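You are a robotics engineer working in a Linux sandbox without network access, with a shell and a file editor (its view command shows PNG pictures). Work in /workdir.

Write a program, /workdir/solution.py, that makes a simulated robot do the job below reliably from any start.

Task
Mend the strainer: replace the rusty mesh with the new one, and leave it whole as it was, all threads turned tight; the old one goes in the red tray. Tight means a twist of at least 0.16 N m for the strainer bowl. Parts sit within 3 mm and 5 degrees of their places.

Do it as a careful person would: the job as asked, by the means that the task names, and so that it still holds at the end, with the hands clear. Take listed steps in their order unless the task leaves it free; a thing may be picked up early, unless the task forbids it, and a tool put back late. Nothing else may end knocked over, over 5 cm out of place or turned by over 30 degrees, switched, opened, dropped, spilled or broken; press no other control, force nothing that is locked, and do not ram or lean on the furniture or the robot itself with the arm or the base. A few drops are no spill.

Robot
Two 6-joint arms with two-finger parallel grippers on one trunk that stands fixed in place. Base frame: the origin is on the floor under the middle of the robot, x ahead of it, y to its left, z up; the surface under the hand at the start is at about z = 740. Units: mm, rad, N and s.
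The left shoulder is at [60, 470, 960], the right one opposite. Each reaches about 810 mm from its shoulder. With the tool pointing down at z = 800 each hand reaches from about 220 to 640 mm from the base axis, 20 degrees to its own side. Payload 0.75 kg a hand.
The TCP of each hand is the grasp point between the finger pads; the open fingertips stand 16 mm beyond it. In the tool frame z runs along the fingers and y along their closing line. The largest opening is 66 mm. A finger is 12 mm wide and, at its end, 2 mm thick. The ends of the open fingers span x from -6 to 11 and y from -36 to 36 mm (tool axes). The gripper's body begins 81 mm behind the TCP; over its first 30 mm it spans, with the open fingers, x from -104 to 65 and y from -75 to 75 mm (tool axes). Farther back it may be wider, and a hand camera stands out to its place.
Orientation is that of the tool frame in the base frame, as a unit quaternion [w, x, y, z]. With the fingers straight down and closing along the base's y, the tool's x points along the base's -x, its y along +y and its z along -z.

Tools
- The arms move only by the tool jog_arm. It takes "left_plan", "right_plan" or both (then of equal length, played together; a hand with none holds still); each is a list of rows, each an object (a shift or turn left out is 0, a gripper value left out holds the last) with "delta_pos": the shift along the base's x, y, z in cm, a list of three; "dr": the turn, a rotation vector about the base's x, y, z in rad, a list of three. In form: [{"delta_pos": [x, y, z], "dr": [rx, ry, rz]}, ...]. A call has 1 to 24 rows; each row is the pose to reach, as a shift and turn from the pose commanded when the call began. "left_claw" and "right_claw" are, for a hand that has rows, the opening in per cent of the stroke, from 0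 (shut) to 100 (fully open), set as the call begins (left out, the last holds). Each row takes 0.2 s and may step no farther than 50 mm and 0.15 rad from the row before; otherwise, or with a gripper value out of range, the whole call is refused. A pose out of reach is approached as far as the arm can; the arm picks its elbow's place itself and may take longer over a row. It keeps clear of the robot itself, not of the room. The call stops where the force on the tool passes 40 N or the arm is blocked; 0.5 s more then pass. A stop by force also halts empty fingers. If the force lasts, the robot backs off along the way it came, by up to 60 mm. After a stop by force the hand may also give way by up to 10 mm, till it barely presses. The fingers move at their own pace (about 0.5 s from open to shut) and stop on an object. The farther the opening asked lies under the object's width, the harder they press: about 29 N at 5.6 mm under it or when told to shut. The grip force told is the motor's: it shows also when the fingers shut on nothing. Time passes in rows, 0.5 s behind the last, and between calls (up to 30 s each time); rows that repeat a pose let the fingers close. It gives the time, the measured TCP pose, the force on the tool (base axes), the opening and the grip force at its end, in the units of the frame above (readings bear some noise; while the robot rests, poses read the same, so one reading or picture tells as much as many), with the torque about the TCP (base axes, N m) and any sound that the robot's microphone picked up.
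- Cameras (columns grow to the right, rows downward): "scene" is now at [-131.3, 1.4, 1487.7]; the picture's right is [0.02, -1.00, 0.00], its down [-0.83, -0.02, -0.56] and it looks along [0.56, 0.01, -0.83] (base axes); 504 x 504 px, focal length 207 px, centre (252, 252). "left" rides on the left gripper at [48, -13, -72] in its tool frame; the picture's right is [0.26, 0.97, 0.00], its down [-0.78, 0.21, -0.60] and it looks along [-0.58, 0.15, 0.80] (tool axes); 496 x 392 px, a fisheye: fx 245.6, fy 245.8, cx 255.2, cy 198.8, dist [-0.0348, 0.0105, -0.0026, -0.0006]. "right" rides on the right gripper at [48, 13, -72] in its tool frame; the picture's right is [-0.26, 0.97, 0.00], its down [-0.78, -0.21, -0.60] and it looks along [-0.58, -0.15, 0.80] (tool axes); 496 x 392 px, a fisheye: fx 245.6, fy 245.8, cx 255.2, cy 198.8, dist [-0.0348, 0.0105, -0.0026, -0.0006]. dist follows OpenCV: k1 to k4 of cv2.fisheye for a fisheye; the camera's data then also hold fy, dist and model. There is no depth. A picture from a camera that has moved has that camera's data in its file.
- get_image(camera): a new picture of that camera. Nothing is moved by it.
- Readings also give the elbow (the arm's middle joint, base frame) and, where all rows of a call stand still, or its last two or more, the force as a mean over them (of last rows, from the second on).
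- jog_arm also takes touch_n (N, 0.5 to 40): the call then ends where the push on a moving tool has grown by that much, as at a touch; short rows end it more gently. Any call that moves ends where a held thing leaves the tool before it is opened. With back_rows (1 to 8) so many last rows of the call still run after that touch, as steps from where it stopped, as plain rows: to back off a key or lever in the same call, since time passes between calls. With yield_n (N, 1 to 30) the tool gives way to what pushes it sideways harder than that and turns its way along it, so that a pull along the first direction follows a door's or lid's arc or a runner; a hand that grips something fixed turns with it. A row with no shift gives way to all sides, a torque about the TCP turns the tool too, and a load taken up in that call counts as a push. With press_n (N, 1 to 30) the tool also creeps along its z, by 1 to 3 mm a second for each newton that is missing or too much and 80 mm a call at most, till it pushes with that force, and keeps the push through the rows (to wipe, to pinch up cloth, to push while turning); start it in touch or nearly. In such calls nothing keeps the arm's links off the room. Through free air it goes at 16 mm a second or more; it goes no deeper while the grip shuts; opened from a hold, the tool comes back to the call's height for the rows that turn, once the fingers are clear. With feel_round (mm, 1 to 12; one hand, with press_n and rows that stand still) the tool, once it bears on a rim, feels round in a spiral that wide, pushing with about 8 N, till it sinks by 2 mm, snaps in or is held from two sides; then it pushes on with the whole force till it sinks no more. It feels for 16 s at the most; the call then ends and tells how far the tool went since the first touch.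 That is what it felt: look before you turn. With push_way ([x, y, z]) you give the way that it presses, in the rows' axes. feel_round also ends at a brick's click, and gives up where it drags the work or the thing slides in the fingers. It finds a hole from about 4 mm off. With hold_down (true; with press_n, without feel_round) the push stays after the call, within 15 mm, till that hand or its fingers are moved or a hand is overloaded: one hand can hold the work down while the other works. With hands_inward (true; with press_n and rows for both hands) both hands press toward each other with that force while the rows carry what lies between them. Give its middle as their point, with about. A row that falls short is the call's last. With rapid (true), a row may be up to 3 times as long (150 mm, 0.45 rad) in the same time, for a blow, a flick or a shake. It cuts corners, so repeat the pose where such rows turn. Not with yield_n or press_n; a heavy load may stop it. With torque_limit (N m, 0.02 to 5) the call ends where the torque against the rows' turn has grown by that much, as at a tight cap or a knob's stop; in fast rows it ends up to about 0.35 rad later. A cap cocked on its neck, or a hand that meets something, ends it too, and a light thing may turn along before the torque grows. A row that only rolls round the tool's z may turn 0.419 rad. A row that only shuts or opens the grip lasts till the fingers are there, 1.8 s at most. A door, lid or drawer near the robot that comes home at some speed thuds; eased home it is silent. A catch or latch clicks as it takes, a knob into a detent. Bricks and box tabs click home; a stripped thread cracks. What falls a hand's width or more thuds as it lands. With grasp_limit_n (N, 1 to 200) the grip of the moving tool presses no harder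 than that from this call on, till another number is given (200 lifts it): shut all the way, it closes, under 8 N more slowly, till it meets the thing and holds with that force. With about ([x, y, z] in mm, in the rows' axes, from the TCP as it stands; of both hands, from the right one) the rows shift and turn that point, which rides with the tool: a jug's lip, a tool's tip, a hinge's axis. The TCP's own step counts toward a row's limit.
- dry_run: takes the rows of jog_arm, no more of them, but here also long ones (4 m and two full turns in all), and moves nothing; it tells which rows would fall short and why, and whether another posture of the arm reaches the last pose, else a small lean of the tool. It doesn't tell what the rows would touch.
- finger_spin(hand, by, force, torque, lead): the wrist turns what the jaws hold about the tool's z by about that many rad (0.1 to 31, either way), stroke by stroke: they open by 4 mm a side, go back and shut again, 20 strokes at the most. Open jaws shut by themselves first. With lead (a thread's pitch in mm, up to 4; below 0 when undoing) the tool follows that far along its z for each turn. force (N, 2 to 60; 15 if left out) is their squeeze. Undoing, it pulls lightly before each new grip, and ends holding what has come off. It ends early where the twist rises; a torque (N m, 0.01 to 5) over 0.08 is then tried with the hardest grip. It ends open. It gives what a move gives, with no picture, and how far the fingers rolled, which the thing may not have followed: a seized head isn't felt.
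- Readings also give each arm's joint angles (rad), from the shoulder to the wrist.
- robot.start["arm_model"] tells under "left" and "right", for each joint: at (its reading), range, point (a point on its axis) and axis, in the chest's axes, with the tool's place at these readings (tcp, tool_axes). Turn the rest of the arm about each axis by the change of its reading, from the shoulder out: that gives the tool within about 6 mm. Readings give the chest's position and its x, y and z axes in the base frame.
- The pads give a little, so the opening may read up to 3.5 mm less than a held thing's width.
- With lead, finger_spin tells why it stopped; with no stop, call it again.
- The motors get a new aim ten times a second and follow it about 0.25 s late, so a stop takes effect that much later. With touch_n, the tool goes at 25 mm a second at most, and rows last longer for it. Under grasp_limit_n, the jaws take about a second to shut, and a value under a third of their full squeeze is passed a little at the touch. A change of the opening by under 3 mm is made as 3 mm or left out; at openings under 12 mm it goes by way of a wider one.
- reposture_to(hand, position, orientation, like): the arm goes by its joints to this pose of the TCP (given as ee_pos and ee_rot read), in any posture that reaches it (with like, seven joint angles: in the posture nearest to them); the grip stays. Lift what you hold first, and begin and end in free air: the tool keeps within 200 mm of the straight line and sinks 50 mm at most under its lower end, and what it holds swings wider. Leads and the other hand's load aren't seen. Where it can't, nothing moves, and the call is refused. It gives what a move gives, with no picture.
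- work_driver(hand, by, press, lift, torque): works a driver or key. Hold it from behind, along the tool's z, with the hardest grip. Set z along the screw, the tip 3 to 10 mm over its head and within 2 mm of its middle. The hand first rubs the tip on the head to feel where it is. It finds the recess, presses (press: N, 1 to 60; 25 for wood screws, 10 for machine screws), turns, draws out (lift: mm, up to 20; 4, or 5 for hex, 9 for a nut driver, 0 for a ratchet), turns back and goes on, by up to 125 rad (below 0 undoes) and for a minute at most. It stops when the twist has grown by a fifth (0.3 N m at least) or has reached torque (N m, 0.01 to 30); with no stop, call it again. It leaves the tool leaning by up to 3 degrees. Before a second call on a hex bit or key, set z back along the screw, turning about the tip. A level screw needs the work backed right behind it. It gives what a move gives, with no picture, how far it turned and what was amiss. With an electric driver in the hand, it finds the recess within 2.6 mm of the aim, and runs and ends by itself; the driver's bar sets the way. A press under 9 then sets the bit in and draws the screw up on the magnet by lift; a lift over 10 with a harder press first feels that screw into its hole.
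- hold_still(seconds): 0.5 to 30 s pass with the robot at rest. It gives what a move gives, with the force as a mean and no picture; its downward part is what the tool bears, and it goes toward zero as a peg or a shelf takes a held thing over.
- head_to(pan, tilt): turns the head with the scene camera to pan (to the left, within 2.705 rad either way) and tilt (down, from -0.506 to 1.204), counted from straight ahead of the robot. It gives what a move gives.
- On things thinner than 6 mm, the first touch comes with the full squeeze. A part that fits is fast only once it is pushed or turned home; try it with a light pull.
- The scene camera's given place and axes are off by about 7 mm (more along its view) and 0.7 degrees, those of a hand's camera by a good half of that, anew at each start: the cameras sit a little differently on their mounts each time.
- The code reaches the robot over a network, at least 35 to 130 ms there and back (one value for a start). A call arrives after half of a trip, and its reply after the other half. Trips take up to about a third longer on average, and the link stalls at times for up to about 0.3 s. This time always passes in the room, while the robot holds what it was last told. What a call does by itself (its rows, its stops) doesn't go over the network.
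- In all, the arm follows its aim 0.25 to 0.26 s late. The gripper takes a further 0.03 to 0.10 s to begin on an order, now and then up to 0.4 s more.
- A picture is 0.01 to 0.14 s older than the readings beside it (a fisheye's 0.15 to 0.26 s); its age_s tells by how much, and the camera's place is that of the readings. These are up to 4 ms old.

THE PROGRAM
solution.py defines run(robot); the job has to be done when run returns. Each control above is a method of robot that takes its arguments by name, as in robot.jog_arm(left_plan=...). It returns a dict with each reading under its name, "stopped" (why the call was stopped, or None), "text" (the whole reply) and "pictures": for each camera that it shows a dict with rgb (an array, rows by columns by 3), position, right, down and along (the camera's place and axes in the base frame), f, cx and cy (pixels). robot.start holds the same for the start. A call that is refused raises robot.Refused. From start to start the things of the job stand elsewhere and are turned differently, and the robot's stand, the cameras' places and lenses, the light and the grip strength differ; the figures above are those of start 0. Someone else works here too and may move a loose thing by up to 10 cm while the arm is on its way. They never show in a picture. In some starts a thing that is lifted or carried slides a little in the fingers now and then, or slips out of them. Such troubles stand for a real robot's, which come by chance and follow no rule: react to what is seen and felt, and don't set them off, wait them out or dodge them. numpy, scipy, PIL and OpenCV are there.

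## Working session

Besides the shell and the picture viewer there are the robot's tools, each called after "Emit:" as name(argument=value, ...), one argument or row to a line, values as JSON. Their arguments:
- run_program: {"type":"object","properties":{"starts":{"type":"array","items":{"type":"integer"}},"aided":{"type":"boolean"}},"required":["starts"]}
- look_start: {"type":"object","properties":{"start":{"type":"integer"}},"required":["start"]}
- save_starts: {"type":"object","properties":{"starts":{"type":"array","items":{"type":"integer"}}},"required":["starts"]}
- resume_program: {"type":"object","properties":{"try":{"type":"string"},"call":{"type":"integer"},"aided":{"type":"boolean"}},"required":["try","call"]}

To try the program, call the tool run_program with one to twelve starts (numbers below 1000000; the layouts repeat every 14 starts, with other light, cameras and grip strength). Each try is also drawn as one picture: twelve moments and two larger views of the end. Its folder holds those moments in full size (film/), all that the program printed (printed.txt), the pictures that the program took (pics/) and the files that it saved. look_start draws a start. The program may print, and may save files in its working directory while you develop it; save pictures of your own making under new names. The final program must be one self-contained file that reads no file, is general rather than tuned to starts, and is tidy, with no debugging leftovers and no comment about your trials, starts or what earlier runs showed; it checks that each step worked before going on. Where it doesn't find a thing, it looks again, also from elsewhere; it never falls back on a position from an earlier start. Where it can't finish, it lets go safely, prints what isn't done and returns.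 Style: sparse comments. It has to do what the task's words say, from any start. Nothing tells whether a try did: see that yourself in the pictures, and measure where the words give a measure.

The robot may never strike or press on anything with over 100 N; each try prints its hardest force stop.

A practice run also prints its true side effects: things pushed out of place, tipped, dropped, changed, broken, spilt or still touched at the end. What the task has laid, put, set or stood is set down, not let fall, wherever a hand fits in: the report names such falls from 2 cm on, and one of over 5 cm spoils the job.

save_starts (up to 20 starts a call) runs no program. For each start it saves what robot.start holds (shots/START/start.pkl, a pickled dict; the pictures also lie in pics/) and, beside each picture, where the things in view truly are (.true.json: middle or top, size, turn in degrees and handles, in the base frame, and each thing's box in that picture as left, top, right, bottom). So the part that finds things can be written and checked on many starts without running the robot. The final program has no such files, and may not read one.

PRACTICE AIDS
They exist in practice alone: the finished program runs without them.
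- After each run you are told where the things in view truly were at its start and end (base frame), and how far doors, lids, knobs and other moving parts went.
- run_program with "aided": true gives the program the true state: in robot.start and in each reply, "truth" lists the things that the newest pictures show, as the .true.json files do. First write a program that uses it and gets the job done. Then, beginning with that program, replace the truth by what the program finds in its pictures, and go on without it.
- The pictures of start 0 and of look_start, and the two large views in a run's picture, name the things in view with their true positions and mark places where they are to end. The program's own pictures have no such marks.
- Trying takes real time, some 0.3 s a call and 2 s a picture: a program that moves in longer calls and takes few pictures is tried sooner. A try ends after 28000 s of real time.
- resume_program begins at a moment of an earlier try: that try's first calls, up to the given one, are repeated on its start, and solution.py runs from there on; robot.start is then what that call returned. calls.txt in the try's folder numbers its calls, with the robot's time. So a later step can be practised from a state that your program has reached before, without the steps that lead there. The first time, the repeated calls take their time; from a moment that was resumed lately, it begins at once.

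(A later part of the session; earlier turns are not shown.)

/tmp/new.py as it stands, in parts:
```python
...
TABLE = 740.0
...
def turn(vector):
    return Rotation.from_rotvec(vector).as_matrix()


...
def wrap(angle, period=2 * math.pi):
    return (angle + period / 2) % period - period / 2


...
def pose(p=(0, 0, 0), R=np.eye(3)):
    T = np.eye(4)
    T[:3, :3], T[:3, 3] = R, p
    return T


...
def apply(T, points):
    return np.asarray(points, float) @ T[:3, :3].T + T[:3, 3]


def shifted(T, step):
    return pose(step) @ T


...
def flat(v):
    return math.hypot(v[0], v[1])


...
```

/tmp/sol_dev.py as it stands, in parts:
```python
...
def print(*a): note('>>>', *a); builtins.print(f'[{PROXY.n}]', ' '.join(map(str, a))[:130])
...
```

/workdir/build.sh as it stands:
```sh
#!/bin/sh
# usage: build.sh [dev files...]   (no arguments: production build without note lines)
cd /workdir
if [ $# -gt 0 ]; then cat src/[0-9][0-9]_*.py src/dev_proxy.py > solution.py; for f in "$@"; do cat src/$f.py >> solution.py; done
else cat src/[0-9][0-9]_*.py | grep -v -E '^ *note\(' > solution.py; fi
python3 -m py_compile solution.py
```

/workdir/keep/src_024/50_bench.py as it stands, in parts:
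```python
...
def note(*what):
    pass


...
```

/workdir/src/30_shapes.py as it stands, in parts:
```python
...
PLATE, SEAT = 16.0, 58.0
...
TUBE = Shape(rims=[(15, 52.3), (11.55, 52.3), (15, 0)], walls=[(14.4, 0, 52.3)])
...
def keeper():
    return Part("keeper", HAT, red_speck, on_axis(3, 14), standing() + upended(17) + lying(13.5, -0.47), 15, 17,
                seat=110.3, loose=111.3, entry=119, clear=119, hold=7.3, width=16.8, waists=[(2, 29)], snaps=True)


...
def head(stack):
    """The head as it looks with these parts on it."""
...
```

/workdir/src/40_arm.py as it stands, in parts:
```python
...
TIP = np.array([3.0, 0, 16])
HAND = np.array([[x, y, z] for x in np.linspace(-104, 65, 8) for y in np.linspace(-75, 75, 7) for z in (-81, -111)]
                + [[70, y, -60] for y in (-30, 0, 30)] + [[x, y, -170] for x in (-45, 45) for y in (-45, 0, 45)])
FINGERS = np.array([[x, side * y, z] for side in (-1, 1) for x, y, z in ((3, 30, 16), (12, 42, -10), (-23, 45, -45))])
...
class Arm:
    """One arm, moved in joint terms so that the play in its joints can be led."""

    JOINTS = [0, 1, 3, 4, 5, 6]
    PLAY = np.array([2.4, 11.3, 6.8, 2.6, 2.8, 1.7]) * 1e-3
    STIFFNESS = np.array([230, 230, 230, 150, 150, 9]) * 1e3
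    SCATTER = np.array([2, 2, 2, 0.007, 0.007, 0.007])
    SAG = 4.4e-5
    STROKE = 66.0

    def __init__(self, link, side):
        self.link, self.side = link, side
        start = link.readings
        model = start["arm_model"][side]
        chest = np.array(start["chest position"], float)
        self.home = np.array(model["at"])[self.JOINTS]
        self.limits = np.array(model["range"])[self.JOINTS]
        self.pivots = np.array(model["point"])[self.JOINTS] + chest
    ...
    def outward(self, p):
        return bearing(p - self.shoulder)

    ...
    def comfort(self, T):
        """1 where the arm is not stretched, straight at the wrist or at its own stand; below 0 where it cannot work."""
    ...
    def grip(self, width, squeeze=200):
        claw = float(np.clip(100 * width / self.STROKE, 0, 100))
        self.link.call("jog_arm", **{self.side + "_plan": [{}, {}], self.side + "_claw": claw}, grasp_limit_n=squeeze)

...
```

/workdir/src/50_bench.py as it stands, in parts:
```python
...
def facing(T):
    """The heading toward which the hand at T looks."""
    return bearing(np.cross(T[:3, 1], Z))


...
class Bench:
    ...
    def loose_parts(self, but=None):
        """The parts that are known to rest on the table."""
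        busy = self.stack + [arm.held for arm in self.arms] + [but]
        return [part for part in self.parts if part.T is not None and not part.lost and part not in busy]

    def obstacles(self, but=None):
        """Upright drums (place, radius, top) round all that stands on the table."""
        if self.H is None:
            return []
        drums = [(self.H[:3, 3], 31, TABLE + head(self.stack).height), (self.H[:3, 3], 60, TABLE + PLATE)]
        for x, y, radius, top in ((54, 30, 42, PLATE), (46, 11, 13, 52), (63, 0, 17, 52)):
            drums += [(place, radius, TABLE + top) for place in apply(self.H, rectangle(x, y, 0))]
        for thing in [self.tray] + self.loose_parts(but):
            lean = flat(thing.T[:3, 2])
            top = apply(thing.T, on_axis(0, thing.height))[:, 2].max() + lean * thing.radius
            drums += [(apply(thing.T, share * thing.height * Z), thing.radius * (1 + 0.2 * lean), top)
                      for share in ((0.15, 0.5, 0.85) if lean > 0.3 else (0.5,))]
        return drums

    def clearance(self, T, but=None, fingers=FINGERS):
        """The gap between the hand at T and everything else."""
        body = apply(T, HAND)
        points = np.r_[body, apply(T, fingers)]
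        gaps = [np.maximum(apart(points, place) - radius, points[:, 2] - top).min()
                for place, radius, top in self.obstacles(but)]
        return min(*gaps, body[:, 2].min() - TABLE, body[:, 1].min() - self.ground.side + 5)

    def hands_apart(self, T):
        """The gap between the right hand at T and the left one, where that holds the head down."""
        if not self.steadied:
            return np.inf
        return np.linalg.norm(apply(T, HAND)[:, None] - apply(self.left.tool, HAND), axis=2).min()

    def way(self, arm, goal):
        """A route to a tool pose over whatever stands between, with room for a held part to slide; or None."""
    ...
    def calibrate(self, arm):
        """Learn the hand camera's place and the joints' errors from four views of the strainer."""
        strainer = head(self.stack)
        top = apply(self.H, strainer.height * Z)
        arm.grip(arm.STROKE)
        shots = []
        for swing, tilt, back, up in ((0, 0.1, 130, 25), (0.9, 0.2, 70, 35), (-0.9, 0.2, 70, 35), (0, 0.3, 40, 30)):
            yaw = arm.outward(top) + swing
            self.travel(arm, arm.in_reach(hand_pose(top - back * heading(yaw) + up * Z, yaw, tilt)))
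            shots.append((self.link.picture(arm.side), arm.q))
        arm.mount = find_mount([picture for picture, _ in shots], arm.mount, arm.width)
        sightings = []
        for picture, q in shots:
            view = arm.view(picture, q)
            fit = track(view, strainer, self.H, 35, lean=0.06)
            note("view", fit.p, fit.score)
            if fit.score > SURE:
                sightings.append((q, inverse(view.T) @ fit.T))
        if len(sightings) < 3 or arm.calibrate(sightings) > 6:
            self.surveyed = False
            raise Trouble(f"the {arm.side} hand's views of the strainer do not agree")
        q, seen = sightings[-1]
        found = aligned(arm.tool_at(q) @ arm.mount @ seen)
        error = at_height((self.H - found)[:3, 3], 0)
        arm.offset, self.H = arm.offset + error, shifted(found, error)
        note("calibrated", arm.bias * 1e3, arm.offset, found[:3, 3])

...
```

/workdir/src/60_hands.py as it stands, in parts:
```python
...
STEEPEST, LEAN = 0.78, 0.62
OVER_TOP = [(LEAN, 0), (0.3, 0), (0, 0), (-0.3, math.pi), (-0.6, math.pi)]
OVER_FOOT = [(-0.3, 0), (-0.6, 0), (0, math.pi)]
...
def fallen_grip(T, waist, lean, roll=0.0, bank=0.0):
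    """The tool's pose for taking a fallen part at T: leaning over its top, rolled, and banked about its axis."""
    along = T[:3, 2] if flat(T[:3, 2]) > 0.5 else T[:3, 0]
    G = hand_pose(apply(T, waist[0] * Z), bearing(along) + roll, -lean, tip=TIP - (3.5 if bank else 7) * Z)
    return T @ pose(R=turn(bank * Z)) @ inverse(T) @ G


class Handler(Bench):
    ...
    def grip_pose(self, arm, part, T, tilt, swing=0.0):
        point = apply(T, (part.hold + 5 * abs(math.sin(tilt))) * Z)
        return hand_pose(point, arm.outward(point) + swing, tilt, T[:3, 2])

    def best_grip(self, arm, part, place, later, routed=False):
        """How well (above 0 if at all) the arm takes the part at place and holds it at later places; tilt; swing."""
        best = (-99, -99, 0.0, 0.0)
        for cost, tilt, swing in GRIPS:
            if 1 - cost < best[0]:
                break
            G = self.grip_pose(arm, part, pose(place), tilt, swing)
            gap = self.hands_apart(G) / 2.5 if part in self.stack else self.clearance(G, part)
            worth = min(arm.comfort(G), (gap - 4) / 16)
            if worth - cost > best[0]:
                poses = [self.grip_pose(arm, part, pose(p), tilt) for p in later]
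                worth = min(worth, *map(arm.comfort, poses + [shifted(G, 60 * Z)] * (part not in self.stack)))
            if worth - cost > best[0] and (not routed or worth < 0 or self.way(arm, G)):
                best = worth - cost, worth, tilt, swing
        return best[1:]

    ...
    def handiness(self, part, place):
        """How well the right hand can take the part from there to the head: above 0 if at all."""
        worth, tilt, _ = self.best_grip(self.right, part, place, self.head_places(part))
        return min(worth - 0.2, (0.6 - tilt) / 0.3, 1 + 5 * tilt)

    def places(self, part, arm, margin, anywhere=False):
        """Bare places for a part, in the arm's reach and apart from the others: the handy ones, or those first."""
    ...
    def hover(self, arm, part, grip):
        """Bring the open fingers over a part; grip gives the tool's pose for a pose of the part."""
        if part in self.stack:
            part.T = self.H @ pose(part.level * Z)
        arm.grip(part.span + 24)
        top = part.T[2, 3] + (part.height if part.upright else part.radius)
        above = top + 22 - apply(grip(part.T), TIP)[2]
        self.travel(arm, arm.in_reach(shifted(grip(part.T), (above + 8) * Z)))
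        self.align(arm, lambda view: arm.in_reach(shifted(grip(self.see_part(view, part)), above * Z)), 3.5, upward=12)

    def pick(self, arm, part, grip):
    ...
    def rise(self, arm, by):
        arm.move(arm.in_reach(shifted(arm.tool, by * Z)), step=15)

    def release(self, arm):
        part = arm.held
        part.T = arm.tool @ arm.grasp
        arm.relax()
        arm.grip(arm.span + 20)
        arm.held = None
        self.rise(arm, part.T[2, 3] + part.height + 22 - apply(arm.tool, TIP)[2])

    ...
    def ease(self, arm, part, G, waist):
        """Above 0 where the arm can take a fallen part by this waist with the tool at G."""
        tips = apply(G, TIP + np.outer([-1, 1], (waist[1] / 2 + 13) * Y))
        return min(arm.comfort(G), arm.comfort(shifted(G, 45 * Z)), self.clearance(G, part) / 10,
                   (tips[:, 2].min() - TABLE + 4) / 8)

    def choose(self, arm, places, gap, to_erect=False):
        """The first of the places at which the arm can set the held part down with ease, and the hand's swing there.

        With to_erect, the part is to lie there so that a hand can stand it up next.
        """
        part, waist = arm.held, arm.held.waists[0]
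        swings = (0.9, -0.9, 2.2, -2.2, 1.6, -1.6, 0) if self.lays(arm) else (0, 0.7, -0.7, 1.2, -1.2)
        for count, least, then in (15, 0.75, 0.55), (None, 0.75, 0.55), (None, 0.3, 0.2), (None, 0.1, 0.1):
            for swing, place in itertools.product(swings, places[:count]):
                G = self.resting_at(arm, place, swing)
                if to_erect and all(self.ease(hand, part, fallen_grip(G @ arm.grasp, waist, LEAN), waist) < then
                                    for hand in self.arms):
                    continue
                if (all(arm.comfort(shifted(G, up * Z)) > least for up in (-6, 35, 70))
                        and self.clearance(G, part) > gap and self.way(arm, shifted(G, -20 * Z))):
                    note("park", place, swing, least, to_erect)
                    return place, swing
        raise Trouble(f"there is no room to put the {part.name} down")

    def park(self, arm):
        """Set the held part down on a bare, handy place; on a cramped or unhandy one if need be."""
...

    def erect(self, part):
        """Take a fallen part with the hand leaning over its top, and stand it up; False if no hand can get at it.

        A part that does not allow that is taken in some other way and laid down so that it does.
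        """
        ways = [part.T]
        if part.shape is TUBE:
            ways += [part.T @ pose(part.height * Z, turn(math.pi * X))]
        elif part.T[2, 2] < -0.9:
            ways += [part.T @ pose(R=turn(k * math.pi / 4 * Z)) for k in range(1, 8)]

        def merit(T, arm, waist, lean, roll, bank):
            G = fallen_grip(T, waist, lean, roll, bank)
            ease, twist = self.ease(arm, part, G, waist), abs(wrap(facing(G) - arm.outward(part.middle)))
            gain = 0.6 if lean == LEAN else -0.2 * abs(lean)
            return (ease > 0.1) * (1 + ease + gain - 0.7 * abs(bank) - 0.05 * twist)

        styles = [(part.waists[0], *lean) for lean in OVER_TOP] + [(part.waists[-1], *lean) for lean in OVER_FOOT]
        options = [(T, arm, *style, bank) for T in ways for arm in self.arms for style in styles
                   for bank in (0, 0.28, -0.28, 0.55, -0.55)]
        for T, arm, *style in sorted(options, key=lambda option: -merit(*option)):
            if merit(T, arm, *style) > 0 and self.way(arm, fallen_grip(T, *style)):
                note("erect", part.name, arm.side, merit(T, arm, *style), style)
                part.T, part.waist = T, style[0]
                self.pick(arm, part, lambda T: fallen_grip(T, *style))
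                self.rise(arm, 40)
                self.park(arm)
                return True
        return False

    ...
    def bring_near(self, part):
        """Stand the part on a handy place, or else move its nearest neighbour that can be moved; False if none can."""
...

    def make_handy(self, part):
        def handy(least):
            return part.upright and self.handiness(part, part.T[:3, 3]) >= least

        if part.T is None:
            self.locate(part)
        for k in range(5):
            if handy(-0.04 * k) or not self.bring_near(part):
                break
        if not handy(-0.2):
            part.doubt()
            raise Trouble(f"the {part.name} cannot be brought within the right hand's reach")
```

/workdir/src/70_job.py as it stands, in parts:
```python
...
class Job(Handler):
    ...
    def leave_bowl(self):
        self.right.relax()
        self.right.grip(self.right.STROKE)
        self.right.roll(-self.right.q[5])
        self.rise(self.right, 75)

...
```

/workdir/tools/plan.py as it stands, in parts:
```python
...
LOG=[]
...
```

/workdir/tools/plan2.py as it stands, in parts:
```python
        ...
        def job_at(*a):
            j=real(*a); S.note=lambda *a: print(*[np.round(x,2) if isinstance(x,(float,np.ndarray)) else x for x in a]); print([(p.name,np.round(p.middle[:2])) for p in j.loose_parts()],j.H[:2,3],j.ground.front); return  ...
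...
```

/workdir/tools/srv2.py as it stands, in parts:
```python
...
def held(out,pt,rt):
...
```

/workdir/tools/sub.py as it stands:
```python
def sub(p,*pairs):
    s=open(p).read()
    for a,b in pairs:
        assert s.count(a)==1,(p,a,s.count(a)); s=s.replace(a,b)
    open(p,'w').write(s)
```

View /tmp/v.png

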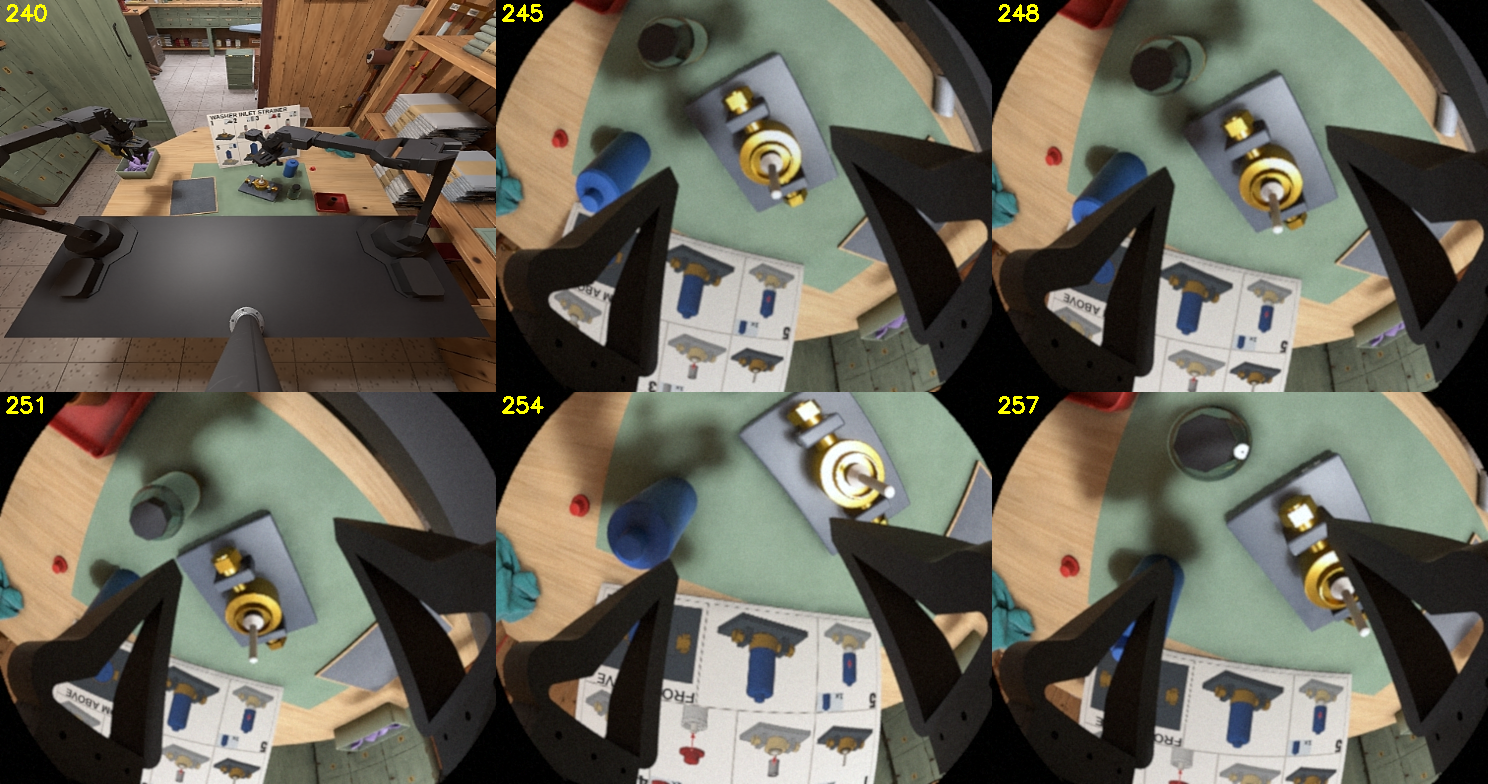

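```bash
cd /workdir && ./build.sh none && cp solution.py /tmp/sol_before.py && cat tools/off.py && grep -n "FINGERS\|SHUT\|clearance(" src/[1-7]*.py | cut -c1-170; export OMP_NUM_THREADS=1; (python3 tools/plan2.py 100 108 1 > /tmp/a0.txt &  python3 tools/plan2.py 0 8 1 > /tmp/b0.txt; wait); grep XX /tmp/a0.txt /tmp/b0.txt | cut -c1-140; tail -qn1 /tmp/a0.txt /tmp/b0.txt
```

```text
"""offline job from a checkpoint"""
import sys,time,pickle; sys.path.insert(0,'/workdir/tools')
from dl import *
import solution as S
def job_at(run,ck):
    St=pickle.load(open(f'/workdir/runs/{run}/ck_{ck}.pkl','rb'))
    S.note=lambda *a: None
    j=S.Job(Fake(St['start'])); S.restore(j,St); return j
src/40_arm.py:8:FINGERS = np.array([[x, side * y, z] for side in (-1, 1) for x, y, z in ((3, 30, 16), (12, 42, -10), (-23, 45, -45))])
src/40_arm.py:9:SHUT = np.array([[x, side * y, z] for side in (-1, 1) for x, y, z in ((12, 13, -10), (-23, 20, -45))])
src/50_bench.py:72:    def clearance(self, T, but=None, fingers=FINGERS):
src/50_bench.py:92:        points = np.r_[HAND, FINGERS]
src/60_hands.py:34:            gap = self.hands_apart(G) / 2.5 if part in self.stack else self.clearance(G, part)
src/60_hands.py:202:        return min(arm.comfort(G), arm.comfort(shifted(G, 45 * Z)), self.clearance(G, part) / 10,
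src/60_hands.py:219:                        and self.clearance(G, part) > gap and self.way(arm, shifted(G, -20 * Z))):
src/70_job.py:52:            return min(1, 2 * arm.comfort(G), self.clearance(G, fingers=SHUT) / 10) * min(gap, 140)
/tmp/b0.txt:046_start345 7 cover [658. -81.] [-0.7  0.7  0. ] new,r16,kee,r16,bow,r16,cov  XX the cover cannot be brought within the right h
/tmp/b0.txt:046_start349 3 bowl [607. -76.] [ 0.8 -0.6  0. ] new,r20,kee,r16,bow,r16,r16,r16,r16,r16  XX the bowl cannot be brought within t
/tmp/b0.txt:046_start349 4 new mesh [646. -76.] [-0.4 -0.9  0. ] new,r16,r16,r16,r16,r16  XX the new mesh cannot be brought within the right
/tmp/b0.txt:035_start204 6 cover [463.  50.] [-0.8 -0.5  0. ] new,r12,kee,r16,bow,r16,cov,l90,l107,l107,l107,l107  XX the cover cannot be br
0 128 7
4 128 167
```

```bash
cd /workdir && python3 - <<'E'
import sys; sys.path.insert(0,'tools')
from sub import sub
sub('src/40_arm.py',
('''FINGERS = np.array([[x, side * y, z] for side in (-1, 1) for x, y, z in ((3, 30, 16), (12, 42, -10), (-23, 45, -45))])
SHUT = np.array([[x, side * y, z] for side in (-1, 1) for x, y, z in ((12, 13, -10), (-23, 20, -45))])
''','''STROKE, SPARE = 66.0, 24.0


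def fingers(opening):
    """Points on the outsides of the fingers; the first four are at their tips."""
    return np.array([[x, side * (y + min(opening, STROKE) / 2), z]
                     for x, y, z in ((-2, 2, 16), (8, 2, 16), (12, 12, -10), (-23, 16, -45)) for side in (-1, 1)])
'''),
('''    STROKE = 66.0
''',''),('100 * width / self.STROKE','100 * width / STROKE'))
sub('src/50_bench.py',
('''        drums = [(self.H[:3, 3], 31, TABLE + head(self.stack).height), (self.H[:3, 3], 60, TABLE + PLATE)]
        for x, y, radius, top in ((54, 30, 42, PLATE), (46, 11, 13, 52), (63, 0, 17, 52)):
''','''        drums = [(self.H[:3, 3], 31, TABLE + head(self.stack).height)]
        for x, y, radius, top in ((28, 4, 59, PLATE), (66, 41, 24, PLATE), (46, 11, 13, 52), (65, 4, 12, 52)):
'''),
('''    def clearance(self, T, but=None, fingers=FINGERS):
        """The gap between the hand at T and everything else."""
        body = apply(T, HAND)
        points = np.r_[body, apply(T, fingers)]
''','''    def clearance(self, T, jaws, but=None):
        """The gap between everything else and the hand at T, with these points on its fingers."""
        body = apply(T, HAND)
        points = np.r_[body, apply(T, jaws)]
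'''),
('np.r_[HAND, FINGERS]','np.r_[HAND, fingers(STROKE)]'))
sub('src/70_job.py',('self.clearance(G, fingers=SHUT)','self.clearance(G, fingers(0)[4:])'))
s=open('src/60_hands.py').read()
a=s.index('    def erect(self, part):'); b=s.index('    def make_handy(self, part):')
s=s[:a]+'''    def grip_to_erect(self, part):
        """An arm and a grip for a fallen part, or None.

        The hand leans over the part's top where it can, so as to stand it up; else it will lay it down anew.
        """
        ways = [part.T]
        if part.shape is TUBE:
            ways += [part.T @ pose(part.height * Z, turn(math.pi * X))]
        elif part.T[2, 2] < -0.9:
            ways += [part.T @ pose(R=turn(k * math.pi / 4 * Z)) for k in range(1, 8)]

        def merit(T, arm, waist, lean, roll, bank):
            G = fallen_grip(T, waist, lean, roll, bank)
            ease, twist = self.ease(arm, part, G, waist), abs(wrap(facing(G) - arm.outward(part.middle)))
            gain = 0.6 if lean == LEAN else -0.2 * abs(lean)
            return (ease > 0.1) * (1 + ease + gain - 0.7 * abs(bank) - 0.05 * twist)

        styles = [(part.waists[0], *lean) for lean in OVER_TOP] + [(part.waists[-1], *lean) for lean in OVER_FOOT]
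        options = [(T, arm, *style, bank) for T in ways for arm in self.arms for style in styles
                   for bank in (0, 0.28, -0.28, 0.55, -0.55)]
        for T, arm, *style in sorted(options, key=lambda option: -merit(*option)):
            if merit(T, arm, *style) > 0 and self.way(arm, fallen_grip(T, *style)):
                note("erect", part.name, arm.side, merit(T, arm, *style), style)
                part.T, part.waist = T, style[0]
                return arm, lambda T: fallen_grip(T, *style)
        return None

    def grip_to_move(self, part):
        """An arm and a grip with which to bring a part toward a handy place, or None."""
        if not part.upright:
            return self.grip_to_erect(part)
        here, options = part.T[:3, 3], [(0, 0, 0, None)]
        for arm in self.arms:
            for place in self.places(part, arm, 0)[:8] if flat(here - arm.shoulder) < 760 else []:
                options.append((*self.best_grip(arm, part, here, [place], routed=True), arm))
        _, tilt, swing, arm = max(options, key=lambda option: min(option[0], 0.75))
        note("shift", part.name, _, arm and arm.side, tilt, swing)
        return arm and (arm, lambda T: self.grip_pose(arm, part, T, tilt, swing))

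    def carry_off(self, part):
        """Move a part toward a handy place; False if no hand can."""
        arm, grip = self.grip_to_move(part) or (None, None)
        if arm:
            self.pick(arm, part, grip)
            self.rise(arm, 35)
            self.park(arm)
        return arm is not None

    def make_room(self, part):
        """Move the part's nearest neighbour that can be moved; False if none can, or none is in the way."""
        alone = copy.copy(self)
        alone.parts = [part]
        others = [other for other in self.loose_parts(part) if other is not self.old]
        if others and alone.grip_to_move(part):
            for other in sorted(others, key=lambda other: flat(other.middle - part.middle)):
                other.shunned.append(other.middle)
                if self.carry_off(other):
                    return True
        return False

'''+s[b:]
open('src/60_hands.py','w').write(s)
sub('src/60_hands.py',
('''            gap = self.hands_apart(G) / 2.5 if part in self.stack else self.clearance(G, part)
''','''            gap = self.hands_apart(G) / 2.5 if part in self.stack else self.clearance(G, jaws, part)
'''),
('''        best = (-99, -99, 0.0, 0.0)
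''','''        best, jaws = (-99, -99, 0.0, 0.0), fingers(part.width + SPARE)
'''),
('''        tips = apply(G, TIP + np.outer([-1, 1], (waist[1] / 2 + 13) * Y))
        return min(arm.comfort(G), arm.comfort(shifted(G, 45 * Z)), self.clearance(G, part) / 10,
                   (tips[:, 2].min() - TABLE + 4) / 8)
''','''        jaws = fingers(waist[1] + SPARE)
        tips = apply(G, (jaws[:2] + jaws[2:4]) / 2)
        return min(arm.comfort(G), arm.comfort(shifted(G, 45 * Z)), self.clearance(G, jaws, part) / 10,
                   (tips[:, 2].min() - TABLE + 4) / 8)
'''),
('self.clearance(G, part) > gap','self.clearance(G, jaws, part) > gap'),
('part, waist = arm.held, arm.held.waists[0]','part, waist, jaws = arm.held, arm.held.waists[0], fingers(arm.span + SPARE)'),
('arm.grip(part.span + 24)','arm.grip(part.span + SPARE)'),
('arm.grip(arm.span + 20)','arm.grip(arm.span + SPARE)'),
('if handy(-0.04 * k) or not self.bring_near(part):','if handy(-0.04 * k) or not (self.carry_off(part) or self.make_room(part)):'))
E
sed -i 's/arm\.STROKE/STROKE/g; s/self\.right\.STROKE/STROKE/g' src/[5-7]0*.py src/x*.py; grep -n "\.STROKE" src/*.py; ./build.sh none; export OMP_NUM_THREADS=1; cat > /tmp/k349.py <<'E'
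import sys; sys.path.insert(0,'/workdir/tools')
exec(open('/workdir/tools/plan.py').read().split("rng=np.random")[0])
j=job_at('063_start349',227); S.note=lambda *a: print(*a)
t=time.time(); print(j.handiness(j.keeper,j.keeper.T[:3,3]))
j.make_handy(j.keeper); print(LOG,time.time()-t)
E
python3 /tmp/k349.py; python3 tools/plan2.py 035_start204 6
```

```text
-0.3289247582156583
shift keeper 0.18062093574572824 left 0.28 0
park [370. -20. 740.] 0 0.75 False
['l16'] 23.08377742767334
[('rusty mesh', array([ 386., -320.])), ('new mesh', array([ 291., -163.])), ('keeper', array([ 551., -339.])), ('bowl', array([294.,  61.])), ('cover', array([ 530., -200.]))] [376.4 -66.5] 235.0
grip new mesh 1.0 0.21 0
grip keeper 1.0 0.28 0
grip bowl 1.0 0.28 0
erect cover left 1.84 [(42, 56), 0, 3.141592653589793, 0]
park [510.  60. 740.] 2.2 0.1 True
erect cover left 1.89 [(42, 56), -0.3, 0, 0]
park [530.  60. 740.] -0.9 0.3 True
erect cover right 1.94 [(112, 20.4), 0.62, 0, 0]
park [ 530. -200.  740.] 0.7 0.75 False
grip cover 1.0 0.28 0
('035_start204', 6, 'cover', array([463.,  50.]), array([-0.8, -0.5,  0. ]), ['new', 'r12', 'kee', 'r16', 'bow', 'r16', 'cov', 'l90', 'l107', 'r54', 'r16'], '')
```

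```bash
cd /workdir && export OMP_NUM_THREADS=1; ( (python3 tools/plan2.py 100 108 1 > /tmp/a1.txt; python3 tools/plan2.py 200 204 1 > /tmp/c1.txt) &  python3 tools/plan2.py 0 12 1 > /tmp/b1.txt; wait); grep XX /tmp/a1.txt /tmp/b1.txt /tmp/c1.txt| cut -c1-140; tail -qn1 /tmp/a1.txt /tmp/b1.txt /tmp/c1.txt
```

```text
Still running in the background as job /tmp/bash_jobs.1000/d35270f63b1c (pid 11630).
```

```bash
cat /tmp/bash_jobs.1000/d35270f63b1c/stdout /tmp/bash_jobs.1000/d35270f63b1c/stderr
```

```text
/tmp/b1.txt:046_start343 8 keeper [577.  35.] [ 0.8  0.3 -0.5] new,r16,kee  XX the keeper cannot be brought within the right hand
/tmp/b1.txt:046_start345 7 cover [658. -81.] [-0.7  0.7  0. ] new,r16,kee,r16,bow,r16,cov  XX the cover cannot be brought within the right h
/tmp/b1.txt:046_start349 3 bowl [607. -76.] [ 0.8 -0.6  0. ] new,r20,kee,r16,bow  XX the bowl cannot be brought within the right hand's
/tmp/b1.txt:046_start349 4 new mesh [646. -76.] [-0.4 -0.9  0. ] new  XX the new mesh cannot be brought within the right ha
/tmp/b1.txt:046_start351 3 keeper [ 698. -304.] [ 0.4 -0.8 -0.5] new,r16,kee  XX the keeper cannot be brought within the right hand
0 128 8
5 192 232
0 64 98
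```

```bash
cd /workdir && ./build.sh && awk 'length>120' solution.py; python3 tools/lint.py; ./build.sh none && mkdir -p keep/src_064 && cp src/*.py keep/src_064/
```

```text
once: ['run']
```

Emit:
run_program(
  starts=[456,457,458,459,460,461,462,463,464,465,466,467],
)

```text
start 456: the program ran to its end; ended at 596 s after 407 calls; force stops 0; side effects: none; picture: runs/064_start456/film.png
truly, at the start (base frame, mm): strainer head middle [377.0, -51.0, 799.0], turned -38.0 degrees; new mesh middle [413.0, 267.0, 774.0], turned 146.0 degrees; strainer cover middle [377.0, -51.0, 856.0], turned -38.0 degrees; scrap top [385.0, -307.0, 744.0], turned -100.0 degrees; strainer board middle [440.0, 258.0, 744.0], turned -69.0 degrees; red tray middle [385.0, -307.0, 755.0], turned -100.0 degrees
truly, at the end (base frame, mm): strainer head middle [377.0, -53.0, 799.0], turned -39.0 degrees; new mesh middle [377.0, -54.0, 824.0], turned 99.0 degrees; strainer cover middle [377.0, -53.0, 856.0], turned -39.0 degrees; rusty mesh middle [384.0, -307.0, 770.0], turned -65.0 degrees; scrap top [385.0, -307.0, 744.0], turned -100.0 degrees; red tray middle [385.0, -307.0, 755.0], turned -100.0 degrees; strainer board middle [440.0, 258.0, 744.0], turned -69.0 degrees; purple towel middle [611.0, 518.0, 768.0], its own corners [[577.0, 557.0, 775.0], [549.0, 487.0, 803.0], [700.0, 462.0, 786.0], [702.0, 582.0, 757.0]], 19% lying open; green linen box middle [610.0, 520.0, 775.0], turned -90.0 degrees; banded pack of pillowcases middle [378.0, -786.0, 967.0], turned 179.0 degrees; banded pack of pillowcases middle [378.0, -786.0, 932.0], turned -178.0 degrees; banded pack of pillowcases middle [377.0, -786.0, 897.0], turned -178.0 degrees
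[368] The bowl is tight at 0.67 N m.

start 457: the program ran to its end; ended at 675 s after 456 calls; force stops 0; side effects: none; picture: runs/064_start457/film.png
truly, at the start (base frame, mm): strainer head middle [443.0, -48.0, 799.0], turned -118.0 degrees; new mesh middle [411.0, 213.0, 774.0], turned 141.0 degrees; strainer cover middle [443.0, -48.0, 856.0], turned -118.0 degrees; scrap top [453.0, -400.0, 744.0], turned -103.0 degrees; strainer board middle [524.0, 196.0, 744.0], turned -91.0 degrees; red tray middle [453.0, -400.0, 755.0], turned -103.0 degrees
truly, at the end (base frame, mm): strainer head middle [442.0, -49.0, 799.0], turned -118.0 degrees; new mesh middle [442.0, -49.0, 824.0], turned 107.0 degrees; strainer cover middle [442.0, -49.0, 856.0], turned -118.0 degrees; rusty mesh middle [453.0, -399.0, 770.0], turned -156.0 degrees; scrap top [453.0, -400.0, 744.0], turned -103.0 degrees; red tray middle [453.0, -400.0, 755.0], turned -103.0 degrees; strainer board middle [524.0, 196.0, 744.0], turned -91.0 degrees; purple towel middle [661.0, 468.0, 768.0], its own corners [[627.0, 507.0, 775.0], [599.0, 437.0, 803.0], [750.0, 412.0, 786.0], [752.0, 532.0, 757.0]], 19% lying open; green linen box middle [660.0, 470.0, 775.0], turned -90.0 degrees
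[406] The bowl is tight at 0.56 N m.

start 458: the program ran to its end; ended at 645 s after 449 calls; force stops 0; side effects: none; picture: runs/064_start458/film.png
truly, at the start (base frame, mm): strainer head middle [370.0, -13.0, 799.0], turned -114.0 degrees; new mesh middle [373.0, 277.0, 774.0], turned 6.0 degrees; strainer cover middle [370.0, -13.0, 856.0], turned -114.0 degrees; scrap top [419.0, -372.0, 744.0], turned -61.0 degrees; red tray middle [419.0, -372.0, 755.0], turned -61.0 degrees; strainer board middle [396.0, 234.0, 744.0], turned -101.0 degrees
truly, at the end (base frame, mm): strainer head middle [369.0, -13.0, 799.0], turned -114.0 degrees; new mesh middle [369.0, -14.0, 824.0], turned 99.0 degrees; strainer cover middle [369.0, -13.0, 856.0], turned -115.0 degrees; rusty mesh middle [420.0, -373.0, 770.0], turned -155.0 degrees; scrap top [419.0, -372.0, 744.0], turned -61.0 degrees; red tray middle [419.0, -372.0, 755.0], turned -61.0 degrees; strainer board middle [396.0, 234.0, 744.0], turned -101.0 degrees; purple towel middle [611.0, 518.0, 768.0], its own corners [[577.0, 557.0, 775.0], [549.0, 487.0, 803.0], [700.0, 462.0, 786.0], [702.0, 582.0, 757.0]], 19% lying open; green linen box middle [610.0, 520.0, 775.0], turned -90.0 degrees; banded pack of pillowcases middle [378.0, -786.0, 967.0], turned 179.0 degrees; banded pack of pillowcases middle [378.0, -786.0, 932.0], turned -178.0 degrees; banded pack of pillowcases middle [377.0, -786.0, 897.0], turned -178.0 degrees
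[399] The bowl is tight at 0.65 N m.

start 459: the program ran to its end; ended at 629 s after 417 calls; force stops 0; side effects: none; picture: runs/064_start459/film.png
truly, at the start (base frame, mm): strainer head middle [391.0, -60.0, 799.0], turned -116.0 degrees; new mesh middle [356.0, 167.0, 774.0], turned 12.0 degrees; strainer cover middle [391.0, -60.0, 856.0], turned -116.0 degrees; scrap top [290.0, -352.0, 744.0], turned -94.0 degrees; strainer board middle [346.0, 236.0, 744.0], turned -82.0 degrees; red tray middle [290.0, -352.0, 755.0], turned -94.0 degrees; leaflet middle [687.0, -45.0, 873.0], turned -76.0 degrees
truly, at the end (base frame, mm): strainer head middle [391.0, -60.0, 799.0], turned -116.0 degrees; new mesh middle [392.0, -60.0, 824.0], turned 34.0 degrees; strainer cover middle [391.0, -60.0, 856.0], turned -117.0 degrees; rusty mesh middle [289.0, -353.0, 770.0], turned -142.0 degrees; scrap top [290.0, -352.0, 744.0], turned -94.0 degrees; red tray middle [290.0, -352.0, 755.0], turned -94.0 degrees; strainer board middle [346.0, 236.0, 744.0], turned -82.0 degrees; purple towel middle [561.0, 519.0, 768.0], its own corners [[527.0, 558.0, 775.0], [499.0, 487.0, 803.0], [650.0, 463.0, 786.0], [652.0, 583.0, 757.0]], 19% lying open; green linen box middle [560.0, 520.0, 775.0], turned -90.0 degrees; banded pack of pillowcases middle [328.0, -786.0, 967.0], turned 179.0 degrees; banded pack of pillowcases middle [328.0, -786.0, 932.0], turned -178.0 degrees; banded pack of pillowcases middle [328.0, -786.0, 897.0], turned -178.0 degrees
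[372] The bowl is tight at 0.51 N m.

start 460: the program ran to its end; ended at 660 s after 455 calls; force stops 0; side effects: none; picture: runs/064_start460/film.png
truly, at the start (base frame, mm): strainer head middle [305.0, -24.0, 799.0], turned -96.0 degrees; new mesh middle [263.0, 169.0, 774.0], turned 140.0 degrees; strainer cover middle [305.0, -24.0, 856.0], turned -96.0 degrees; scrap top [317.0, -357.0, 744.0], turned -52.0 degrees; strainer board middle [363.0, 238.0, 744.0], turned -88.0 degrees; red tray middle [317.0, -357.0, 755.0], turned -52.0 degrees; leaflet middle [650.0, 7.0, 873.0], turned -84.0 degrees
truly, at the end (base frame, mm): strainer head middle [305.0, -24.0, 799.0], turned -97.0 degrees; new mesh middle [305.0, -24.0, 824.0], turned 163.0 degrees; strainer bowl middle [305.0, -24.0, 845.0], turned 96.0 degrees; strainer cover middle [305.0, -24.0, 856.0], turned -97.0 degrees; rusty mesh middle [319.0, -357.0, 770.0], turned -140.0 degrees; scrap top [317.0, -357.0, 744.0], turned -52.0 degrees; red tray middle [317.0, -357.0, 755.0], turned -52.0 degrees; strainer board middle [363.0, 238.0, 744.0], turned -88.0 degrees; purple towel middle [511.0, 518.0, 768.0], its own corners [[477.0, 557.0, 775.0], [449.0, 487.0, 803.0], [600.0, 462.0, 786.0], [602.0, 582.0, 757.0]], 19% lying open; green linen box middle [510.0, 520.0, 775.0], turned -90.0 degrees; teal t-shirt middle [690.0, -513.0, 770.0], its own corners (two of the hem, then the upper outer ends) [[636.0, -529.0, 741.0], [648.0, -467.0, 741.0], [672.0, -417.0, 741.0], [735.0, -531.0, 741.0]], the middle of its top edge [678.0, -462.0, 773.0], 21% lying open; banded pack of pillowcases middle [278.0, -786.0, 967.0], turned 179.0 degrees; banded pack of pillowcases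 middle [278.0, -786.0, 932.0], turned -178.0 degrees; banded pack of pillowcases middle [277.0, -786.0, 897.0], turned -178.0 degrees
[56] While taking off the cover: the right arm was stopped: stopped in row 6 (right hand): the held thing left the tool; the commanded 
[204] While putting on the new mesh: the new mesh is not where it was.
[415] The bowl is tight at 0.54 N m.

start 461: the program ran to its end; ended at 610 s after 428 calls; force stops 0; side effects: none; picture: runs/064_start461/film.png
truly, at the start (base frame, mm): strainer head middle [499.0, -131.0, 799.0], turned -59.0 degrees; new mesh middle [403.0, 60.0, 774.0], turned -58.0 degrees; strainer cover middle [499.0, -131.0, 856.0], turned -59.0 degrees; scrap top [468.0, -418.0, 744.0], turned -59.0 degrees; strainer board middle [457.0, 138.0, 744.0], turned -92.0 degrees; red tray middle [468.0, -418.0, 755.0], turned -59.0 degrees
truly, at the end (base frame, mm): strainer head middle [498.0, -131.0, 799.0], turned -59.0 degrees; new mesh middle [498.0, -131.0, 824.0], turned -77.0 degrees; strainer cover middle [498.0, -131.0, 856.0], turned -60.0 degrees; rusty mesh middle [468.0, -419.0, 770.0], turned -91.0 degrees; scrap top [468.0, -418.0, 744.0], turned -59.0 degrees; red tray middle [468.0, -418.0, 755.0], turned -59.0 degrees; strainer board middle [457.0, 138.0, 744.0], turned -92.0 degrees; purple towel middle [661.0, 418.0, 768.0], its own corners [[627.0, 457.0, 775.0], [599.0, 387.0, 803.0], [750.0, 362.0, 786.0], [752.0, 482.0, 757.0]], 19% lying open; green linen box middle [660.0, 420.0, 775.0], turned -90.0 degrees
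[262] While screwing on the bowl: the right arm was stopped: stopped in row 7 (right hand): the held thing left the tool; the commanded 
[388] The bowl is tight at 0.54 N m.

start 462: the program ran to its end; ended at 694 s after 481 calls; force stops 0; side effects: none; picture: runs/064_start462/film.png
truly, at the start (base frame, mm): strainer head middle [438.0, -96.0, 799.0], turned -75.0 degrees; new mesh middle [422.0, 277.0, 774.0], turned 112.0 degrees; strainer cover middle [438.0, -96.0, 856.0], turned -75.0 degrees; scrap top [426.0, -339.0, 744.0], turned -69.0 degrees; strainer board middle [460.0, 267.0, 744.0], turned -100.0 degrees; red tray middle [426.0, -339.0, 755.0], turned -69.0 degrees
truly, at the end (base frame, mm): strainer head middle [439.0, -95.0, 799.0], turned -74.0 degrees; new mesh middle [439.0, -95.0, 824.0], turned 65.0 degrees; strainer cover middle [439.0, -95.0, 856.0], turned -74.0 degrees; rusty mesh middle [427.0, -340.0, 770.0], turned -99.0 degrees; scrap top [426.0, -339.0, 744.0], turned -69.0 degrees; red tray middle [426.0, -339.0, 755.0], turned -69.0 degrees; strainer board middle [460.0, 267.0, 744.0], turned -100.0 degrees; banded pack of pillowcases middle [428.0, -786.0, 967.0], turned 179.0 degrees; banded pack of pillowcases middle [428.0, -786.0, 932.0], turned -178.0 degrees; purple towel middle [661.0, 518.0, 768.0], its own corners [[627.0, 557.0, 775.0], [599.0, 487.0, 803.0], [750.0, 462.0, 786.0], [752.0, 582.0, 757.0]], 19% lying open; banded pack of pillowcases middle [427.0, -786.0, 897.0], turned -178.0 degrees; green linen box middle [660.0, 520.0, 775.0], turned -90.0 degrees
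[168] While taking off the keeper: the keeper does not come off.
[434] The bowl is tight at 0.51 N m.

start 463: the program ran to its end; ended at 629 s after 422 calls; force stops 0; side effects: none; picture: runs/064_start463/film.png
truly, at the start (base frame, mm): strainer head middle [497.0, -147.0, 799.0], turned -165.0 degrees; new mesh middle [519.0, 122.0, 774.0], turned 180.0 degrees; strainer cover middle [497.0, -147.0, 856.0], turned -165.0 degrees; scrap top [419.0, -397.0, 744.0], turned -71.0 degrees; red tray middle [419.0, -397.0, 755.0], turned -71.0 degrees; strainer board middle [500.0, 188.0, 744.0], turned -89.0 degrees
truly, at the end (base frame, mm): strainer head middle [496.0, -147.0, 799.0], turned -165.0 degrees; new mesh middle [497.0, -146.0, 824.0], turned 144.0 degrees; strainer cover middle [496.0, -147.0, 856.0], turned -166.0 degrees; rusty mesh middle [422.0, -397.0, 770.0], turned 175.0 degrees; scrap top [419.0, -397.0, 744.0], turned -71.0 degrees; red tray middle [419.0, -397.0, 755.0], turned -71.0 degrees; strainer board middle [500.0, 188.0, 744.0], turned -89.0 degrees; purple towel middle [661.0, 468.0, 768.0], its own corners [[627.0, 507.0, 775.0], [599.0, 437.0, 803.0], [750.0, 412.0, 786.0], [752.0, 532.0, 757.0]], 19% lying open; green linen box middle [660.0, 470.0, 775.0], turned -90.0 degrees
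[386] The bowl is tight at 0.70 N m.

start 464: the program ran to its end; ended at 639 s after 425 calls; force stops 0; side effects: none; picture: runs/064_start464/film.png
truly, at the start (base frame, mm): strainer head middle [384.0, -101.0, 799.0], turned -143.0 degrees; new mesh middle [358.0, 218.0, 774.0], turned 162.0 degrees; strainer cover middle [384.0, -101.0, 856.0], turned -143.0 degrees; scrap top [376.0, -346.0, 744.0], turned -76.0 degrees; red tray middle [376.0, -346.0, 755.0], turned -76.0 degrees; strainer board middle [466.0, 267.0, 744.0], turned -88.0 degrees; leaflet middle [736.0, -59.0, 873.0], turned -91.0 degrees
truly, at the end (base frame, mm): strainer head middle [383.0, -101.0, 799.0], turned -143.0 degrees; new mesh middle [383.0, -101.0, 824.0], turned 126.0 degrees; strainer cover middle [383.0, -101.0, 856.0], turned -144.0 degrees; rusty mesh middle [377.0, -346.0, 770.0], turned -172.0 degrees; scrap top [376.0, -346.0, 744.0], turned -76.0 degrees; red tray middle [376.0, -346.0, 755.0], turned -76.0 degrees; strainer board middle [466.0, 267.0, 744.0], turned -88.0 degrees; purple towel middle [611.0, 518.0, 768.0], its own corners [[577.0, 557.0, 775.0], [549.0, 487.0, 803.0], [700.0, 462.0, 786.0], [702.0, 582.0, 757.0]], 19% lying open; green linen box middle [610.0, 520.0, 775.0], turned -90.0 degrees; banded pack of pillowcases middle [378.0, -786.0, 967.0], turned 179.0 degrees; banded pack of pillowcases middle [378.0, -786.0, 932.0], turned -178.0 degrees; banded pack of pillowcases middle [377.0, -786.0, 897.0], turned -178.0 degrees
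[377] The bowl is tight at 0.52 N m.

start 465: the program ran to its end; ended at 642 s after 438 calls; force stops 0; side effects: none; picture: runs/064_start465/film.png
truly, at the start (base frame, mm): strainer head middle [392.0, -10.0, 799.0], turned -121.0 degrees; new mesh middle [288.0, 211.0, 754.0], turned -82.0 degrees; strainer cover middle [392.0, -10.0, 856.0], turned -121.0 degrees; scrap top [351.0, -342.0, 744.0], turned -57.0 degrees; red tray middle [351.0, -342.0, 755.0], turned -57.0 degrees; strainer board middle [438.0, 260.0, 744.0], turned -82.0 degrees
truly, at the end (base frame, mm): strainer head middle [391.0, -20.0, 799.0], turned -125.0 degrees; new mesh middle [392.0, -19.0, 824.0], turned 78.0 degrees; strainer cover middle [391.0, -20.0, 856.0], turned -121.0 degrees; rusty mesh middle [352.0, -343.0, 770.0], turned -153.0 degrees; scrap top [351.0, -342.0, 744.0], turned -57.0 degrees; red tray middle [351.0, -342.0, 755.0], turned -57.0 degrees; strainer board middle [438.0, 260.0, 744.0], turned -82.0 degrees; purple towel middle [611.0, 519.0, 768.0], its own corners [[577.0, 558.0, 775.0], [549.0, 487.0, 803.0], [700.0, 463.0, 786.0], [702.0, 583.0, 757.0]], 19% lying open; green linen box middle [610.0, 520.0, 775.0], turned -90.0 degrees; banded pack of pillowcases middle [378.0, -786.0, 967.0], turned 179.0 degrees; banded pack of pillowcases middle [378.0, -786.0, 932.0], turned -178.0 degrees; banded pack of pillowcases middle [378.0, -786.0, 897.0], turned -178.0 degrees
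[393] The bowl is tight at 0.53 N m.

start 466: the program ran to its end; ended at 716 s after 474 calls; force stops 0; side effects: none; picture: runs/064_start466/film.png
truly, at the start (base frame, mm): strainer head middle [382.0, -98.0, 799.0], turned -92.0 degrees; new mesh middle [252.0, 197.0, 774.0], turned 95.0 degrees; strainer cover middle [382.0, -98.0, 856.0], turned -92.0 degrees; scrap top [266.0, -345.0, 744.0], turned -82.0 degrees; strainer board middle [291.0, 231.0, 744.0], turned -72.0 degrees; red tray middle [266.0, -345.0, 755.0], turned -82.0 degrees; leaflet middle [648.0, 69.0, 873.0], turned -109.0 degrees
truly, at the end (base frame, mm): strainer head middle [381.0, -95.0, 799.0], turned -91.0 degrees; new mesh middle [382.0, -94.0, 824.0], turned 86.0 degrees; strainer cover middle [381.0, -95.0, 856.0], turned -91.0 degrees; rusty mesh middle [266.0, -347.0, 770.0], turned -106.0 degrees; scrap top [266.0, -345.0, 744.0], turned -82.0 degrees; red tray middle [266.0, -345.0, 755.0], turned -82.0 degrees; strainer board middle [291.0, 231.0, 744.0], turned -72.0 degrees; purple towel middle [511.0, 518.0, 768.0], its own corners [[477.0, 557.0, 775.0], [449.0, 487.0, 803.0], [600.0, 462.0, 786.0], [602.0, 582.0, 757.0]], 19% lying open; green linen box middle [510.0, 520.0, 775.0], turned -90.0 degrees; banded pack of pillowcases middle [278.0, -786.0, 967.0], turned 179.0 degrees; banded pack of pillowcases middle [278.0, -786.0, 932.0], turned -178.0 degrees; teal t-shirt middle [690.0, -513.0, 770.0], its own corners (two of the hem, then the upper outer ends) [[636.0, -529.0, 741.0], [648.0, -467.0, 741.0], [672.0, -417.0, 741.0], [735.0, -531.0, 741.0]], the middle of its top edge [678.0, -462.0, 773.0], 21% lying open;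 banded pack of pillowcases middle [277.0, -786.0, 897.0], turned -178.0 degrees
[196] While taking off the keeper: the keeper does not come off.
[437] The bowl is tight at 0.65 N m.

start 467: the program ran to its end; ended at 585 s after 392 calls; force stops 0; side effects: none; picture: runs/064_start467/film.png
truly, at the start (base frame, mm): strainer head middle [359.0, -150.0, 799.0], turned -45.0 degrees; new mesh middle [373.0, 214.0, 774.0], turned 71.0 degrees; strainer cover middle [359.0, -150.0, 856.0], turned -45.0 degrees; scrap top [403.0, -370.0, 744.0], turned -100.0 degrees; red tray middle [403.0, -370.0, 755.0], turned -100.0 degrees; strainer board middle [462.0, 190.0, 744.0], turned -80.0 degrees; banded pack of pillowcases middle [378.0, -836.0, 967.0], turned 179.0 degrees; banded pack of pillowcases middle [378.0, -836.0, 932.0], turned -178.0 degrees; banded pack of pillowcases middle [377.0, -836.0, 897.0], turned -178.0 degrees
truly, at the end (base frame, mm): strainer head middle [359.0, -150.0, 799.0], turned -45.0 degrees; new mesh middle [360.0, -150.0, 824.0], turned 50.0 degrees; strainer cover middle [359.0, -150.0, 856.0], turned -45.0 degrees; rusty mesh middle [402.0, -368.0, 770.0], turned -75.0 degrees; scrap top [403.0, -370.0, 744.0], turned -100.0 degrees; red tray middle [403.0, -370.0, 755.0], turned -100.0 degrees; strainer board middle [462.0, 190.0, 744.0], turned -80.0 degrees; purple towel middle [611.0, 468.0, 768.0], its own corners [[577.0, 507.0, 775.0], [549.0, 437.0, 803.0], [700.0, 412.0, 786.0], [702.0, 532.0, 757.0]], 19% lying open; green linen box middle [610.0, 470.0, 775.0], turned -90.0 degrees
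[353] The bowl is tight at 0.65 N m.
```

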